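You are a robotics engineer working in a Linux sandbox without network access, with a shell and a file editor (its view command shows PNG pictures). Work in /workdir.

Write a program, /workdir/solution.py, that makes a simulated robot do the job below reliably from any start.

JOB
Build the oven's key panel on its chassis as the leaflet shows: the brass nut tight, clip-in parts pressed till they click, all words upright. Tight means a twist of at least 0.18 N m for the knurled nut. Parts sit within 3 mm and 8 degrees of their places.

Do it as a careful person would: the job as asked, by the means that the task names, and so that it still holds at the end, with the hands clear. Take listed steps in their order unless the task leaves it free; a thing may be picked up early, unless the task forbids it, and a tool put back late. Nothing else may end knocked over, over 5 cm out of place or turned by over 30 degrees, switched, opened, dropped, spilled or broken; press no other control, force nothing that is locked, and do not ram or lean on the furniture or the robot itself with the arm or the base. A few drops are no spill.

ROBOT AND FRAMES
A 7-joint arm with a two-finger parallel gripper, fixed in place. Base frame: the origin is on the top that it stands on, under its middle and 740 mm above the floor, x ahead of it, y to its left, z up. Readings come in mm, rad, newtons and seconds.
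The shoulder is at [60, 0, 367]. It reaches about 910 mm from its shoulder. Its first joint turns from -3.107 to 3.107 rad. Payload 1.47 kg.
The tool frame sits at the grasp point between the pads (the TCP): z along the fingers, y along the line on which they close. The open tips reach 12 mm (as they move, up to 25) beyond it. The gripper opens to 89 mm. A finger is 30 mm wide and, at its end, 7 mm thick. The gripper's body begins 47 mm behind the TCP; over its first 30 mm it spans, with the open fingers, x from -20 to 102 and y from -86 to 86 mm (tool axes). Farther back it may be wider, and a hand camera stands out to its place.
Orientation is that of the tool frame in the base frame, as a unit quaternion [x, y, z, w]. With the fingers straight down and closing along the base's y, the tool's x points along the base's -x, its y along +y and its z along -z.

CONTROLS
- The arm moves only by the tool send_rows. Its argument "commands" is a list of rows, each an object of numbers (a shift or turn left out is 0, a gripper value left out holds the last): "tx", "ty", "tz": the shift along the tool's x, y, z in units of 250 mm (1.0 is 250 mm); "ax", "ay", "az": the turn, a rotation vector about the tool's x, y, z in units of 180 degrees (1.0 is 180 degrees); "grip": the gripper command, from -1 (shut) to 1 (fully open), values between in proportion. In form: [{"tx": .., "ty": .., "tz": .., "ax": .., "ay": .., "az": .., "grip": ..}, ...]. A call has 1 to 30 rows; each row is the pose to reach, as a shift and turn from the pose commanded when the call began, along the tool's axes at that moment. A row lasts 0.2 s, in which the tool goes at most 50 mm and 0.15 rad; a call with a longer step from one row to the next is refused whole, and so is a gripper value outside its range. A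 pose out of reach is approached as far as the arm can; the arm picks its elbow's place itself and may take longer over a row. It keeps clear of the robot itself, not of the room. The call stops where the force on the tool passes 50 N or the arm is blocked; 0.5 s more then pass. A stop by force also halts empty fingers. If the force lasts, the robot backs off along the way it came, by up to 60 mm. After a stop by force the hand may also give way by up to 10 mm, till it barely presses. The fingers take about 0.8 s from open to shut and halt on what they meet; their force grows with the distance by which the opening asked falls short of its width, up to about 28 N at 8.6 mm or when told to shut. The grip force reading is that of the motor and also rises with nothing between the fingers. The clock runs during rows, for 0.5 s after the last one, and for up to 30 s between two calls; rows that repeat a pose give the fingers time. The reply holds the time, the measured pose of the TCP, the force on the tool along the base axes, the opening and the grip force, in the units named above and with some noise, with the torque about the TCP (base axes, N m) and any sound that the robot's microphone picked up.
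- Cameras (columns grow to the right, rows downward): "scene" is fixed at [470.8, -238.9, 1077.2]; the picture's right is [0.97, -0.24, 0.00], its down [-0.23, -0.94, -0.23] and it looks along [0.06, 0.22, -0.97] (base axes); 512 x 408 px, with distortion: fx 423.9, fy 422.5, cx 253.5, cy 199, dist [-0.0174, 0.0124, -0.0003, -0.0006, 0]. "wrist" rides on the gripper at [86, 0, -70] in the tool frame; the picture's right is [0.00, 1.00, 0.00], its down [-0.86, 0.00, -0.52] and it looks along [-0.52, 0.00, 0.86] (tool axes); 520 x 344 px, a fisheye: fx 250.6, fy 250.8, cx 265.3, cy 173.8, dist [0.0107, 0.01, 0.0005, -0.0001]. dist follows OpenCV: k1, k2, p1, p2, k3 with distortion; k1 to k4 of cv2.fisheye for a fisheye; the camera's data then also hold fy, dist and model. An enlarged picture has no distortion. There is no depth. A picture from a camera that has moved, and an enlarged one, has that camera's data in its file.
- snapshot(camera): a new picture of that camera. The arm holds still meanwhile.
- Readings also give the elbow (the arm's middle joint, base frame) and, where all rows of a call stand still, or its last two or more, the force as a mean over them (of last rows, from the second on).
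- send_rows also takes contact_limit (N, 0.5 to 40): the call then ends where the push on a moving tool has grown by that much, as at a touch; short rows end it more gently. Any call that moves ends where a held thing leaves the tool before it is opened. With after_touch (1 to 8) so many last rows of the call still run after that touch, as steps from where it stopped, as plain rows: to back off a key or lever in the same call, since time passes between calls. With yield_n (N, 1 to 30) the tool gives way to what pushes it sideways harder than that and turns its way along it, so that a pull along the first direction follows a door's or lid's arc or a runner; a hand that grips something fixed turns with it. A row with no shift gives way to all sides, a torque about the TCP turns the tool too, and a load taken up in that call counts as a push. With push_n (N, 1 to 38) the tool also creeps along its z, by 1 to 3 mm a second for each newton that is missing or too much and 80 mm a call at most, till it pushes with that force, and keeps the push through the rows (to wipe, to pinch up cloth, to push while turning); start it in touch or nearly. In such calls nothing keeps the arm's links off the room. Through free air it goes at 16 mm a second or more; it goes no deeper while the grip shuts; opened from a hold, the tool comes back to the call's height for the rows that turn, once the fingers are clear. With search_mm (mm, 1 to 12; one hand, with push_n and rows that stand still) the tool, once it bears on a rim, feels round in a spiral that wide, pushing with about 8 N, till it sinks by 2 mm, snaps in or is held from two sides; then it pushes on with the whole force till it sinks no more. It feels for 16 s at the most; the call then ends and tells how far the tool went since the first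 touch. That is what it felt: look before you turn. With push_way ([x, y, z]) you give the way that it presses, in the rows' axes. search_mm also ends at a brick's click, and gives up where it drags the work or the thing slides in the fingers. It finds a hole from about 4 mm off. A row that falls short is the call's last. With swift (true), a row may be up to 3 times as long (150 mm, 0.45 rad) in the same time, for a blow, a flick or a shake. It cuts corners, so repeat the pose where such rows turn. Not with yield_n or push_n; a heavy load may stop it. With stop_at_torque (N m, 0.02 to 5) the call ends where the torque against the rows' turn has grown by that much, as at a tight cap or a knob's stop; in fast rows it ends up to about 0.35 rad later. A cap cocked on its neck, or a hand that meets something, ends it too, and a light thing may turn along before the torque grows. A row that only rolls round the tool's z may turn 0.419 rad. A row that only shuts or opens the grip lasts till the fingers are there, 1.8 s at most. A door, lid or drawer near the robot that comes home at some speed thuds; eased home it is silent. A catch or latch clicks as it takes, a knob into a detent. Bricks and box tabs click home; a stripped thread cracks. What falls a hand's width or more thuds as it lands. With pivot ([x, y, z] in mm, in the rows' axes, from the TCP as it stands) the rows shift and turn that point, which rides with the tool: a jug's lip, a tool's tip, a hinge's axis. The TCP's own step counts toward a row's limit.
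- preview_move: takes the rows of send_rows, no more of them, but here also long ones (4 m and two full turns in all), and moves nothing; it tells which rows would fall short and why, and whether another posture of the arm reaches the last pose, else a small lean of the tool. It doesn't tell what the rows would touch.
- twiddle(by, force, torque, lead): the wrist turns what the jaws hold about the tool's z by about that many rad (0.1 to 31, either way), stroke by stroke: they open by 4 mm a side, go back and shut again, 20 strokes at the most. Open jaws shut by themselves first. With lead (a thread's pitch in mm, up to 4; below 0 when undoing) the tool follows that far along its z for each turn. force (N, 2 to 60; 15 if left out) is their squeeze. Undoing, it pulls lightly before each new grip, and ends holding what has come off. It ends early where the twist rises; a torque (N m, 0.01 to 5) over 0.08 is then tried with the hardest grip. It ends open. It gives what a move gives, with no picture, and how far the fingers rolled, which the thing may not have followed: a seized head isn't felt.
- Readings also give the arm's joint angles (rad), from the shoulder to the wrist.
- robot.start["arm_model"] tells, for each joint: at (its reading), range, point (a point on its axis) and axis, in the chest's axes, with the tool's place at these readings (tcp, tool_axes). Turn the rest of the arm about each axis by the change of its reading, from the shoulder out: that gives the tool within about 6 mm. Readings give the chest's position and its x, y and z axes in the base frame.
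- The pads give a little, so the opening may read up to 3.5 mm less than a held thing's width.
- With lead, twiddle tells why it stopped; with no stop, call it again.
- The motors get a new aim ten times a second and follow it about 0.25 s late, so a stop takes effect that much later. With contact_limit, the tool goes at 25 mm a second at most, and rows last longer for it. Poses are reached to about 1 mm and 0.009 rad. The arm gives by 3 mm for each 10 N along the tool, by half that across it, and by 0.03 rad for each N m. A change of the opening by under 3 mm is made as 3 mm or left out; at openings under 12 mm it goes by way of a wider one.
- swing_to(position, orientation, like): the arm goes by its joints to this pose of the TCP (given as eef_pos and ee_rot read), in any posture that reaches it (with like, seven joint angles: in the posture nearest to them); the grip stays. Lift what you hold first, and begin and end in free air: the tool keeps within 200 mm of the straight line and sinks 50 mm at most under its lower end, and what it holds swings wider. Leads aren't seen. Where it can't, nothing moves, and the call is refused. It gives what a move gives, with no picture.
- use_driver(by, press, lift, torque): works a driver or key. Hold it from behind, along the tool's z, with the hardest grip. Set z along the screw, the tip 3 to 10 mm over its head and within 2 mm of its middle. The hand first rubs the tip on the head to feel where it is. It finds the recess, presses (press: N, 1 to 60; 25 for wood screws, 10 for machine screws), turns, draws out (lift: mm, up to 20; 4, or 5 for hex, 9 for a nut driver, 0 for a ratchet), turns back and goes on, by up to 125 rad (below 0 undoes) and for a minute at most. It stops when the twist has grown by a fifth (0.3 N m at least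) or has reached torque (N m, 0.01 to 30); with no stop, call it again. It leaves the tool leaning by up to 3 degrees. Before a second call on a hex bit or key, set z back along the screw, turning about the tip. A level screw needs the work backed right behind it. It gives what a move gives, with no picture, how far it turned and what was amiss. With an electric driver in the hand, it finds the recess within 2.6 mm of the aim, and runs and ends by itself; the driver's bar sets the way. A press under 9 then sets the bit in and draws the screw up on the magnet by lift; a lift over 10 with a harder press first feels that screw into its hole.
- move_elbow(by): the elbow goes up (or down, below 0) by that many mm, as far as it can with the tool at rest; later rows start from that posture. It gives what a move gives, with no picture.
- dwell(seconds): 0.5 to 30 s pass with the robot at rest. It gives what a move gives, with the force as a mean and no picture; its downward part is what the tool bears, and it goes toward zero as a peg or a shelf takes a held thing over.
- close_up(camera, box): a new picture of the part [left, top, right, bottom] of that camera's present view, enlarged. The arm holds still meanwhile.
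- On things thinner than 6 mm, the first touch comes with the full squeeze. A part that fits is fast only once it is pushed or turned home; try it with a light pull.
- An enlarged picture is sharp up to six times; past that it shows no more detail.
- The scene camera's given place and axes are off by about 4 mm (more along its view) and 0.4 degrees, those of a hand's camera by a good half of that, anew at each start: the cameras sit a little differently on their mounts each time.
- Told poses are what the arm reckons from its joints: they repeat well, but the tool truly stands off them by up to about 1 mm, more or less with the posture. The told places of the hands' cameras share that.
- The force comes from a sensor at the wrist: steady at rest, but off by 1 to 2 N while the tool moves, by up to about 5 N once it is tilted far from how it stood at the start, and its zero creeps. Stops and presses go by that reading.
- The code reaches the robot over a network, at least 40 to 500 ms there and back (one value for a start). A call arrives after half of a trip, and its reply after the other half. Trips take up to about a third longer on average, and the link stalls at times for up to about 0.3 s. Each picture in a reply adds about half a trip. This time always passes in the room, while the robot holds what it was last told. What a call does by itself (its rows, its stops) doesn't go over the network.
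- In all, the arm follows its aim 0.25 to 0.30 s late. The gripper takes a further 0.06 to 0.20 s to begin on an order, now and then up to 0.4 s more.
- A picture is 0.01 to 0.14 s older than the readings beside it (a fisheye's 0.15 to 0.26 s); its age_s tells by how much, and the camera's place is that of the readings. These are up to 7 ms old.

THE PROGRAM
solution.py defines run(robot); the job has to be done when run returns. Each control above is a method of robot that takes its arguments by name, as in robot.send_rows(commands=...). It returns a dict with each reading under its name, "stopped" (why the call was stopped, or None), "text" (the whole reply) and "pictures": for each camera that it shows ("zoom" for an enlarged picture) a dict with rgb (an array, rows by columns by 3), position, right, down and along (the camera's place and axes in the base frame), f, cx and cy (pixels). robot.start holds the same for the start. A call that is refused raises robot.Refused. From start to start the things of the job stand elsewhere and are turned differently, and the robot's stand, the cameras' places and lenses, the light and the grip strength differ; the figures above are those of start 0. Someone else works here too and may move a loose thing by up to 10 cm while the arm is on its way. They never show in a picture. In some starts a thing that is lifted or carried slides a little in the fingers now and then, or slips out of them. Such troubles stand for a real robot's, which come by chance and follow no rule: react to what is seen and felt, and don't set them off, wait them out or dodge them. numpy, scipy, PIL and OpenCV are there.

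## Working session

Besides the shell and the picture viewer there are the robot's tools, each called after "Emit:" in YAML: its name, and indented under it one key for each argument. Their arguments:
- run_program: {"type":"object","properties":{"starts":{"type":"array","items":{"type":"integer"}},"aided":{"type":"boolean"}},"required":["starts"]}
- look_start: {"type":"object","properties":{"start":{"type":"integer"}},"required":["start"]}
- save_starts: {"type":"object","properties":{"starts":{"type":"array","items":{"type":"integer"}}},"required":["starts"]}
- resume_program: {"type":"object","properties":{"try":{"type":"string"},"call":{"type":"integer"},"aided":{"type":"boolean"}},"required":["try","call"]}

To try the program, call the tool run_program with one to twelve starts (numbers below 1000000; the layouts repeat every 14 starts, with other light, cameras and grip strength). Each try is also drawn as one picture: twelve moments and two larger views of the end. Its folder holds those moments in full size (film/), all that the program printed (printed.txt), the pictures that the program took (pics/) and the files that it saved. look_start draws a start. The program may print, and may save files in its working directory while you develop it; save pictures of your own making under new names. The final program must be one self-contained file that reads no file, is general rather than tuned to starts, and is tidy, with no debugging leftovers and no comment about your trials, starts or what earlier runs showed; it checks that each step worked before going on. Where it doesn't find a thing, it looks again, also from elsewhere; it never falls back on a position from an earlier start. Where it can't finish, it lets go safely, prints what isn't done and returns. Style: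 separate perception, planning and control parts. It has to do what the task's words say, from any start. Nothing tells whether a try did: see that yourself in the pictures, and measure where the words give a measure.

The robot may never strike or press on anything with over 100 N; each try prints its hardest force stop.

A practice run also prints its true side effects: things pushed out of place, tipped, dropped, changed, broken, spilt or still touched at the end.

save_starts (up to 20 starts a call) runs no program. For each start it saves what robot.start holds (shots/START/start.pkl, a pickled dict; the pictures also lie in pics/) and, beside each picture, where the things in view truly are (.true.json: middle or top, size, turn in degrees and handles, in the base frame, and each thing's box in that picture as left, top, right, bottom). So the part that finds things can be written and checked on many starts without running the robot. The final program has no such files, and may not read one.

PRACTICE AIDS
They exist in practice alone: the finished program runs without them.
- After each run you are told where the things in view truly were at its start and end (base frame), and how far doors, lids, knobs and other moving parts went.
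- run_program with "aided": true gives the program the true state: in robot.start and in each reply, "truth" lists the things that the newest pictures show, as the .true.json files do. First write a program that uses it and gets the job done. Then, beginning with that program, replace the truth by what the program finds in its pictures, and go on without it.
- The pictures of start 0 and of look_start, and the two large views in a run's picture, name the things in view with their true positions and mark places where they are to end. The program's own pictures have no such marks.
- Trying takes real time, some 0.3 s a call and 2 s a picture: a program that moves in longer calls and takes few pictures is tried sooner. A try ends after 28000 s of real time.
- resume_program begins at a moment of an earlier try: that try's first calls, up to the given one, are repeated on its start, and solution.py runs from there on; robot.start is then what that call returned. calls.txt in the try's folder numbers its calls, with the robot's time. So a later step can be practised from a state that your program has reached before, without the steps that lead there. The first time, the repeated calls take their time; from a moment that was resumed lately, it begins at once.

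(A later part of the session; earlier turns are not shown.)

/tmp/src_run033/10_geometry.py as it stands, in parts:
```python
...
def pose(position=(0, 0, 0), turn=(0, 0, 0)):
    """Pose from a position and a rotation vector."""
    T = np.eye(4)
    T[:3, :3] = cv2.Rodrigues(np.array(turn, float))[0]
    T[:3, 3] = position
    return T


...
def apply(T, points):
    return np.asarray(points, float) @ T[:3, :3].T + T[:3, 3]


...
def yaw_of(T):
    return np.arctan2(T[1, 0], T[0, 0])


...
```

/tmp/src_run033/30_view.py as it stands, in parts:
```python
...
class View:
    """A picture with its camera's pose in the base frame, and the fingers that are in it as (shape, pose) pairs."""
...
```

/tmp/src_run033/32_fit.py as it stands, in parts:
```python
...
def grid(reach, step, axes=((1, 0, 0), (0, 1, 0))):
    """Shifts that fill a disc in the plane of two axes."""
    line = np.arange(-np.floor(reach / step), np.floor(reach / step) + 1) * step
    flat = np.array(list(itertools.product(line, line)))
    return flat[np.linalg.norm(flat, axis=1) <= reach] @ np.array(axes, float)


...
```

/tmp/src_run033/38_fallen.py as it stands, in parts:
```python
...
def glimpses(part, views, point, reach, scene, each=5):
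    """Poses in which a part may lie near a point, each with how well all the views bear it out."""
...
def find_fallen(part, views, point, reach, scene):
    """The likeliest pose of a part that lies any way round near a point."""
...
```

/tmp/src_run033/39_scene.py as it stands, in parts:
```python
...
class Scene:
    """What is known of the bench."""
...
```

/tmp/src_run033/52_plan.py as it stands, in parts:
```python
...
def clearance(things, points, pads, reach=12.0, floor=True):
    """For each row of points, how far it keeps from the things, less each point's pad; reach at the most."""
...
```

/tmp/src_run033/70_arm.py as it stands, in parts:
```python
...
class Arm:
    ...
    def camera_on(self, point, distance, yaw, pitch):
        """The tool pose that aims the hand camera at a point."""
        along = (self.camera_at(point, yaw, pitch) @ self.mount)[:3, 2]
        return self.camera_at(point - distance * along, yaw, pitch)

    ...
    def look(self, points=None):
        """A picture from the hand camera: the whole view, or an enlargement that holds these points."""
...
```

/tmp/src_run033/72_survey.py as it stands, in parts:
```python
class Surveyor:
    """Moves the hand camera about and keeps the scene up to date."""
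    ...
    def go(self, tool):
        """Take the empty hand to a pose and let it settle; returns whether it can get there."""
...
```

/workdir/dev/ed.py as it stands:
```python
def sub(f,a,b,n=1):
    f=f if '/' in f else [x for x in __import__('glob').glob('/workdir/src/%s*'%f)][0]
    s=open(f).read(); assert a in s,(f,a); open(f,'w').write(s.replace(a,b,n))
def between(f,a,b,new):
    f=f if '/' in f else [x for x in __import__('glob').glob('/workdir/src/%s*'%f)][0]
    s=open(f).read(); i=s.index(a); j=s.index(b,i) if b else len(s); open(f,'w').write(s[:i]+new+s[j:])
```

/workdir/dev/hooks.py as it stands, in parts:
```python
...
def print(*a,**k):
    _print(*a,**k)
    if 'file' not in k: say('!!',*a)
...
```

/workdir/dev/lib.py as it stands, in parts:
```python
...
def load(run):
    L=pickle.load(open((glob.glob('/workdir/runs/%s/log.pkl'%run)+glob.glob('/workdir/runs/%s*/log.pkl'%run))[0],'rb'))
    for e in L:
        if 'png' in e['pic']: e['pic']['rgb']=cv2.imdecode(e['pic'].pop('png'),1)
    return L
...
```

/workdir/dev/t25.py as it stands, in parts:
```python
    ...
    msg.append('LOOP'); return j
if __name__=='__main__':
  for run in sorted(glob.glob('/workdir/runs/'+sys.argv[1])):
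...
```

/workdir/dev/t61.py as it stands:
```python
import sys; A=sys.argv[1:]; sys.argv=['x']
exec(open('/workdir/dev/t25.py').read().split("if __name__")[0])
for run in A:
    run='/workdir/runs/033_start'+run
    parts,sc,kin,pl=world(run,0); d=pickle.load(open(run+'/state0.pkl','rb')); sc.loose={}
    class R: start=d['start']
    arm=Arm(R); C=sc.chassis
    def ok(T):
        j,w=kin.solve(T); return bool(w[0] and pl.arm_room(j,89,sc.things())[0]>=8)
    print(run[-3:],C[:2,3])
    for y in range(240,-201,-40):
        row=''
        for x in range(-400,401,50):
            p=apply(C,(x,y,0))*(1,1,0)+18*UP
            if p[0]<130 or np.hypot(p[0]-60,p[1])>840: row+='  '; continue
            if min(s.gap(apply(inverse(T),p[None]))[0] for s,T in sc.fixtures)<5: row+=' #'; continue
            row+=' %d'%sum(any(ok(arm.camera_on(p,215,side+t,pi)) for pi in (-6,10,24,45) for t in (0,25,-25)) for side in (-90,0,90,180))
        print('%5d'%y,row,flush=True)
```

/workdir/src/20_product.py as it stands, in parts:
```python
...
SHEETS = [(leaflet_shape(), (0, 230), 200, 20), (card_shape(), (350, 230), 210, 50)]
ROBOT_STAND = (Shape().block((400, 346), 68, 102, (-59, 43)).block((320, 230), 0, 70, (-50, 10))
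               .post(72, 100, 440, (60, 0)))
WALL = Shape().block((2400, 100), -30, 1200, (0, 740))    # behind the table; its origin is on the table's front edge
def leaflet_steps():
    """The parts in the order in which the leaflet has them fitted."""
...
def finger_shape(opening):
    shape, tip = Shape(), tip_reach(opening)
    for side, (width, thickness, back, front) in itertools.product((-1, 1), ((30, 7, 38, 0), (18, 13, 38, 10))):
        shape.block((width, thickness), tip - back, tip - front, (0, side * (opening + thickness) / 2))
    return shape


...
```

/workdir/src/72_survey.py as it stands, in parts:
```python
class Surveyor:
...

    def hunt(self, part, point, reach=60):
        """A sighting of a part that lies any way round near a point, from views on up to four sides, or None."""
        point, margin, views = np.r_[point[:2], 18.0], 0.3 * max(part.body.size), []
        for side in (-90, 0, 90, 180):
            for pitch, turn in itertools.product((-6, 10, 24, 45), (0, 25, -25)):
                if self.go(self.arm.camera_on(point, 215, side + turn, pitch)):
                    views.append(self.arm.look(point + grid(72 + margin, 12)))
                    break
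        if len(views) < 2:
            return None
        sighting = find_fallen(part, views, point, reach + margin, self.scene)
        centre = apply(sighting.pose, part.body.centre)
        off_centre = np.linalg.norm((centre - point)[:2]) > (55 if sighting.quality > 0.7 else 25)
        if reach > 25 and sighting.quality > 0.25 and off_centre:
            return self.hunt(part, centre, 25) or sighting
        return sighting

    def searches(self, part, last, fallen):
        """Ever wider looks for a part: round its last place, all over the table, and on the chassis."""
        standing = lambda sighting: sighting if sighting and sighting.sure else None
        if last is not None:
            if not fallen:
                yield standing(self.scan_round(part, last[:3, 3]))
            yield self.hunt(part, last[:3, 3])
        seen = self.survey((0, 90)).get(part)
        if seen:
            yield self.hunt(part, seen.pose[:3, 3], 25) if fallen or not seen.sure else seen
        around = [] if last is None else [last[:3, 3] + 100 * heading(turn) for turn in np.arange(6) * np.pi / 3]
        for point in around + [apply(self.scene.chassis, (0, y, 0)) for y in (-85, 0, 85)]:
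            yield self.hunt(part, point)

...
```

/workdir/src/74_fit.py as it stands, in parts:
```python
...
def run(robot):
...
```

```bash
cd /workdir && export OMP_NUM_THREADS=1 && python3 - <<'E'
exec(open('dev/ed.py').read())
sub('72','''    def hunt(self, part, point, reach=60):''','''    def aim_at(self, point, side):
        """Aim the hand camera at a point from about one side, as near as it can; returns whether there was a way."""
        for distance, pitch, turn in itertools.product((215, 300, 390), (-6, 10, 24, 45), (0, 25, -25)):
            tool = self.arm.camera_on(point, distance, side + turn, pitch)
            sight_line = np.linspace(point, (tool @ self.arm.mount)[:3, 3], 20)[2:]
            if clearance(self.scene.fixtures, sight_line[None], 0.0)[0] > 5 and self.go(tool):
                return True
        return False

    def hunt(self, part, point, reach=60):''')
sub('72','''        point, margin, views = np.r_[point[:2], 18.0], 0.3 * max(part.body.size), []
        for side in (-90, 0, 90, 180):
            for pitch, turn in itertools.product((-6, 10, 24, 45), (0, 25, -25)):
                if self.go(self.arm.camera_on(point, 215, side + turn, pitch)):
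                    views.append(self.arm.look(point + grid(72 + margin, 12)))
                    break
''','''        point, margin = np.r_[point[:2], 18.0], 0.3 * max(part.body.size)
        field_of_view = point + grid(72 + margin, 12)
        views = [self.arm.look(field_of_view) for side in (-90, 0, 90, 180) if self.aim_at(point, side)]
''')
sub('72','''            yield self.hunt(part, seen.pose[:3, 3], 25) if fallen or not seen.sure else seen''','''            yield (fallen or not seen.sure) and self.hunt(part, seen.pose[:3, 3], 25) or standing(seen)''')
s=open('dev/t61.py').read()
s=s.replace("any(ok(arm.camera_on(p,215,side+t,pi)) for pi in (-6,10,24,45) for t in (0,25,-25))","sv.aim_at(p,side)").replace("    print(run[-3:]","    sv=Surveyor(arm,parts); sv.scene=sc; sv.go=ok\n    print(run[-3:]")
open('dev/t61.py','w').write(s)
E
(python3 dev/t61.py 93 108 > /tmp/a.txt & python3 dev/t61.py 95 104 > /tmp/b.txt; wait); paste /tmp/a.txt /tmp/b.txt
```

```text
t93 [550.04 113.3 ]	t95 [ 449.97 -186.16]
  240  4 4 4 4 4 4 4 4 # # # # 4 4      	  240      4 4 # # # # 4 4 4 4 4 4 # # #
  200  4 4 4 4 4 4 4 4 4 4 4 4 4 4      	  200      3 3 4 4 4 4 4 4 4 4 4 4 # # #
  160  4 4 4 4 4 4 4 4 4 4 4 4 4 4 3    	  160      3 4 4 4 4 4 4 4 4 4 4 4 4 4 3
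  120  4 4 4 4 4 4 4 4 4 4 4 4 4 4 3    	  120      4 4 4 4 4 4 4 4 4 4 4 4 4 4 2
   80  4 4 4 4 4 4 4 4 4 4 4 4 4 4 3    	   80      4 4 4 4 4 4 4 4 4 4 4 4 4 4 3
   40  4 4 4 4 4 4 4 4 4 4 4 4 4 4 3    	   40      4 4 4 4 4 4 4 4 4 4 4 4 4 4 3
    0  4 4 4 4 4 4 4 4 4 4 4 4 4 4 3    	    0      4 4 4 4 4 4 4 4 4 4 4 4 4 4 3
  -40  4 4 4 4 4 4 4 4 4 4 4 4 4 4 2    	  -40      4 4 4 4 4 4 4 4 4 4 4 4 4 4 3
  -80  3 4 4 4 4 4 4 4 4 4 4 4 4 4 3    	  -80      4 4 4 4 4 4 4 4 4 4 4 4 4 4 3
 -120  3 3 4 4 4 4 4 4 4 4 4 4 4 4 2    	 -120      4 4 4 4 4 4 4 4 4 4 4 4 4 4  
 -160  4 4 4 4 4 4 4 4 4 4 4 4 4 4 3    	 -160      4 4 4 4 4 4 4 4 4 4 4 4 4 4  
 -200  4 4 4 4 4 4 4 4 4 4 4 4 4 4 2    	 -200      4 4 4 4 4 4 4 4 4 4 4 4 4 3  
108 [499.32 136.46]	104 [500.5  114.16]
  240    3 # # # # # # # # 4 4 4 4 4 2  	  240    4 4 # # # # # # # # 4 4 4 4    
  200    2 4 4 4 4 4 4 # # 4 4 4 4 4 3  	  200    4 4 4 4 4 4 4 4 4 4 4 4 4 4    
  160  2 3 4 4 4 4 4 4 4 4 4 4 4 4 3 3  	  160    4 4 4 4 4 4 4 4 4 4 4 4 4 4 3  
  120  2 3 4 4 4 4 4 4 4 4 4 4 4 4 3 3  	  120    4 4 4 4 4 4 4 4 4 4 4 4 4 4 3  
   80    2 4 4 4 4 4 4 4 4 4 4 4 4 4 4  	   80    4 4 4 4 4 4 4 4 4 4 4 4 4 4 3  
   40    3 4 4 4 4 4 4 4 4 4 4 4 4 4 4  	   40    4 4 4 4 4 4 4 4 4 4 4 4 4 4 3  
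    0    3 4 4 4 4 4 4 4 4 4 4 4 4 4 4  	    0    4 4 4 4 4 4 4 4 4 4 4 4 4 4 3  
  -40    3 4 4 4 4 4 4 4 4 4 4 4 4 4 4  	  -40    4 4 4 4 4 4 4 4 4 4 4 4 4 4 2  
  -80    3 4 4 4 4 4 4 4 4 4 4 4 4 4 4  	  -80    3 4 4 4 4 4 4 4 4 4 4 4 4 4 3  
 -120    3 4 4 4 4 4 4 4 4 4 4 4 4 4 4  	 -120    3 3 4 4 4 4 4 4 4 4 4 4 4 4 2  
 -160      4 4 4 4 4 4 4 4 4 4 4 4 4 4  	 -160    4 4 4 4 4 4 4 4 4 4 4 4 4 4 3  
 -200      4 4 4 4 4 4 4 4 4 4 4 4 4 4  	 -200    4 4 4 4 4 4 4 4 4 4 4 4 4 4 2  
```

```bash
cd /workdir && export OMP_NUM_THREADS=1 && cat > dev/t62.py <<'E'
import sys; A=sys.argv[1:]; sys.argv=['x']
exec(open('/workdir/dev/t25.py').read().split("if __name__")[0])
def replay(run,i):
    L=load(run); e=L[i]; h=e['hunt']; parts=leaflet_steps(); P={p.name:p for p in parts}
    sc=Scene(e['chassis'],e['table'],e['edge'],list(zip([ROBOT_STAND,WALL]+[s[0] for s in SHEETS],e['fix'])),{P[k]:T for k,T in e['loose'].items()},[P[k] for k in e['fitted']])
    views=[View(x['pic'],x['corr'],[(finger_shape(x['o']),x['tool'])]) for x in L[i+1-h['n']:i+1]]
    return P[h['part']],views,h['point'],h['reach'],sc
if A:
  for i in map(int,A[1:]):
    part,views,point,reach,sc=replay(A[0],i); print(i,part.name,point,reach)
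    rough=sorted(glimpses(part,views,point,reach,sc),key=lambda p:-p[0])
    for s,T in rough[:22]: print('  %.2f'%s,apply(T,part.body.centre),T[2,:3],'%.0f'%np.degrees(yaw_of(T)))
    r=find_fallen(part,views,point,reach,sc); print(r.quality,apply(r.pose,part.body.centre),r.pose[2,:3])
E
python3 dev/t62.py 033_start103 50 53 55; grep -n "def grid" -A8 src/10_geometry.py
```

```text
50 key frame [276.1  -88.01  18.  ] 86.4
  0.30 [ 208.25 -114.01   29.31] [0. 1. 0.] -115
  0.30 [ 208.25 -114.01   25.92] [0. 1. 0.] 65
  0.29 [ 211.64 -107.24   29.31] [0. 1. 0.] 65
  0.29 [ 211.64 -110.63   42.85] [ 1. -0. -0.] -139
  0.28 [ 211.64 -107.24   29.31] [0. 1. 0.] -115
  0.27 [ 225.18 -122.01   42.85] [0.25 0.93 0.26] -109
  0.26 [283.95 -18.01  53.  ] [-0.93  0.25 -0.26] 45
  0.26 [ 231.95 -118.63   49.62] [-0.68  0.68  0.26] -125
  0.25 [ 225.18 -125.4    39.46] [-0.25  0.93  0.26] -120
  0.25 [ 231.95 -122.01   39.46] [-0.    0.87  0.5 ] -115
  0.24 [ 225.18 -128.78   46.23] [0.48 0.84 0.26] -103
  0.22 [273.79 -14.63  42.85] [ 0.97  0.   -0.26] -90
  0.22 [277.18 -11.24  39.46] [-0.    0.97  0.26] -172
  0.21 [283.95 -14.63  36.08] [-0.22  0.84 -0.5 ] 14
  0.21 [280.56 -14.63  46.23] [ 0.97  0.   -0.26] -90
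  0.20 [342.72 -76.78  42.85] [ 0.87 -0.    0.5 ] -180
  0.19 [346.1  -70.01  36.08] [-0.22  0.84  0.5 ] 89
  0.19 [349.49 -80.17  36.08] [-0.22  0.84  0.5 ] 89
  0.18 [342.72 -70.01  39.46] [ 0.87 -0.    0.5 ] -180
  0.18 [302.1  -21.4   49.62] [-0.68  0.68  0.26] 153
  0.18 [339.33 -83.55  49.62] [-0.84  0.22 -0.5 ] -27
  0.17 [349.49 -58.63  32.69] [-0.    0.87  0.5 ] 90
0.3609198693157979 [ 209.72 -111.67   44.  ] [ 1. -0.  0.]
53 key frame [ 209.72 -111.67   18.  ] 51.4
  0.55 [ 187.11 -110.59   12.38] [-0. -0. -1.] -115
  0.54 [ 187.11 -113.97   19.15] [ 0.18  0.18 -0.97] 66
  0.54 [ 183.72 -110.59   19.15] [-0.18  0.18 -0.97] -116
  0.54 [ 190.49 -110.59   25.92] [-0.    0.26 -0.97] 65
  0.52 [ 187.11 -113.97   32.69] [ 0.18  0.18 -0.97] 66
  0.47 [ 182.49 -117.36   29.31] [-0.19  0.46 -0.87] -121
  0.46 [ 182.49 -113.97   15.77] [ 0.    0.26 -0.97] -123
  0.45 [ 182.49 -117.36   12.38] [-0.  0. -1.] 57
  0.45 [ 182.49 -117.36    9.  ] [ 0.  0. -1.] -123
  0.44 [ 182.49 -117.36   29.31] [ 0.19  0.46 -0.87] -116
  0.31 [ 214.18 -138.9    25.92] [0. 1. 0.] -123
  0.30 [ 210.8  -138.9    49.62] [-0.97  0.26  0.  ] -121
  0.28 [ 187.11 -142.28   36.08] [-0.22  0.84  0.5 ] 56
  0.27 [ 210.8  -138.9    49.62] [-0.71  0.71 -0.  ] -119
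  0.27 [ 207.42 -142.28   46.23] [0.5  0.87 0.  ] -120
  0.26 [200.65 -85.67   9.  ] [-0. -0. -1.] -115
  0.26 [200.65 -85.67  12.38] [-0.  0. -1.] 65
  0.25 [200.65 -85.67  32.69] [ 0.18  0.18 -0.97] 66
  0.25 [ 235.72 -107.2    25.92] [0. 1. 0.] -123
  0.24 [187.11 -85.67  53.  ] [0.84 0.48 0.26] -109
  0.24 [200.65 -85.67  32.69] [ 0.5   0.   -0.87] 57
  0.20 [ 239.11 -100.43   25.92] [0. 1. 0.] -123
0.5169971605386884 [ 185.87 -113.38   18.04] [-0.03 -0.01 -1.  ]
55 key frame [ 185.7  -113.59   18.  ] 86.4
  0.59 [ 211.7  -136.21   29.31] [ 0.    0.5  -0.87] 57
  0.58 [ 211.7  -139.59   19.15] [ 0.    0.5  -0.87] 57
  0.55 [ 211.7  -136.21    9.  ] [-0.  0. -1.] 57
  0.55 [ 211.7  -136.21    9.  ] [ 0.  0. -1.] -123
  0.53 [ 211.7  -136.21   29.31] [0.   0.5  0.87] -123
  0.52 [ 210.47 -132.82   19.15] [ 0.26  0.   -0.97] 65
  0.51 [ 207.09 -136.21   19.15] [ 0.18  0.18 -0.97] -122
  0.51 [ 203.7  -132.82   39.46] [ 0.26  0.   -0.97] -123
  0.51 [ 207.09 -136.21   29.31] [ 0.26  0.   -0.97] -123
  0.51 [ 210.47 -132.82    9.  ] [ 0.  0. -1.] -123
  0.46 [ 210.47 -140.82   29.31] [-0.19  0.46 -0.87] 59
  0.45 [ 211.7  -140.82    9.  ] [-0. -0. -1.] -115
  0.45 [ 221.86 -140.82   25.92] [-0.    0.71  0.71] 57
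  0.44 [ 211.7  -140.82    9.  ] [-0.  0. -1.] 65
  0.42 [ 210.47 -140.82   56.38] [-0.22  0.84  0.5 ] 56
  0.42 [ 215.09 -140.82   46.23] [0.   0.71 0.71] 65
  0.41 [ 215.09 -140.82   32.69] [-0.    0.71  0.71] 57
  0.41 [ 210.47 -140.82   15.77] [-0.    0.26 -0.97] 57
  0.41 [ 203.7  -140.82   29.31] [ 0.    0.71 -0.71] 65
  0.41 [ 210.47 -140.82   29.31] [ 0.19  0.46 -0.87] 64
  0.28 [141.55 -74.06  49.62] [-0.25  0.93  0.26] -95
  0.28 [141.55 -74.06  59.77] [-0.25  0.93  0.26] -95
0.824724938477772 [ 211.24 -136.8     9.  ] [ 0. -0.  1.]
```

```bash
cd /workdir && ls && wc -l src/*.py && cat mk.sh
```

```text
__pycache__
dev
lm.py
mk.sh
mont.py
pics
runs
shots
solution.py
src
start0
tr.sh
v
    15 src/00_head.py
   261 src/10_geometry.py
   297 src/20_product.py
   102 src/30_view.py
   119 src/32_fit.py
   205 src/34_find.py
    36 src/36_track.py
   157 src/38_fallen.py
    53 src/39_scene.py
    80 src/50_kinematics.py
   412 src/52_plan.py
   151 src/70_arm.py
   174 src/72_survey.py
   358 src/74_fit.py
  2420 total
#!/bin/bash
# mk.sh            -> clean solution.py
# mk.sh hooks      -> with tracing
# mk.sh EXPERIMENT -> with tracing and dev/EXPERIMENT.py (defines experiment(robot))
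cd /workdir
if [ -z "$1" ]; then cat src/*.py > solution.py
elif [ "$1" = hooks ]; then cat src/*.py dev/hooks.py > solution.py
else cat src/*.py dev/hooks.py dev/$1.py > solution.py; fi
python3 -m py_compile solution.py
```

```bash
cd /workdir && diff -r /tmp/src_run033 src
```

```text
diff -r /tmp/src_run033/20_product.py src/20_product.py
226c226
<                .post(72, 100, 440, (60, 0)).post(30, 100, 1000, (-105, 170)))
---
>                .post(72, 100, 440, (60, 0)))
diff -r /tmp/src_run033/72_survey.py src/72_survey.py
122a123,131
>     def aim_at(self, point, side):
>         """Aim the hand camera at a point from about one side, as near as it can; returns whether there was a way."""
>         for distance, pitch, turn in itertools.product((215, 300, 390), (-6, 10, 24, 45), (0, 25, -25)):
>             tool = self.arm.camera_on(point, distance, side + turn, pitch)
>             sight_line = np.linspace(point, (tool @ self.arm.mount)[:3, 3], 20)[2:]
>             if clearance(self.scene.fixtures, sight_line[None], 0.0)[0] > 5 and self.go(tool):
>                 return True
>         return False
> 
125,130c134,136
<         point, margin, views = np.r_[point[:2], 18.0], 0.3 * max(part.body.size), []
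<         for side in (-90, 0, 90, 180):
<             for pitch, turn in itertools.product((-6, 10, 24, 45), (0, 25, -25)):
<                 if self.go(self.arm.camera_on(point, 215, side + turn, pitch)):
<                     views.append(self.arm.look(point + grid(72 + margin, 12)))
<                     break
---
>         point, margin = np.r_[point[:2], 18.0], 0.3 * max(part.body.size)
>         field_of_view = point + grid(72 + margin, 12)
>         views = [self.arm.look(field_of_view) for side in (-90, 0, 90, 180) if self.aim_at(point, side)]
149c155
<             yield self.hunt(part, seen.pose[:3, 3], 25) if fallen or not seen.sure else seen
---
>             yield (fallen or not seen.sure) and self.hunt(part, seen.pose[:3, 3], 25) or standing(seen)
diff -r /tmp/src_run033/74_fit.py src/74_fit.py
232c232
<                 if self.height(home) < body.guided:
---
>                 if self.height(home) < body.guided or "snap" in arm.heard:
```

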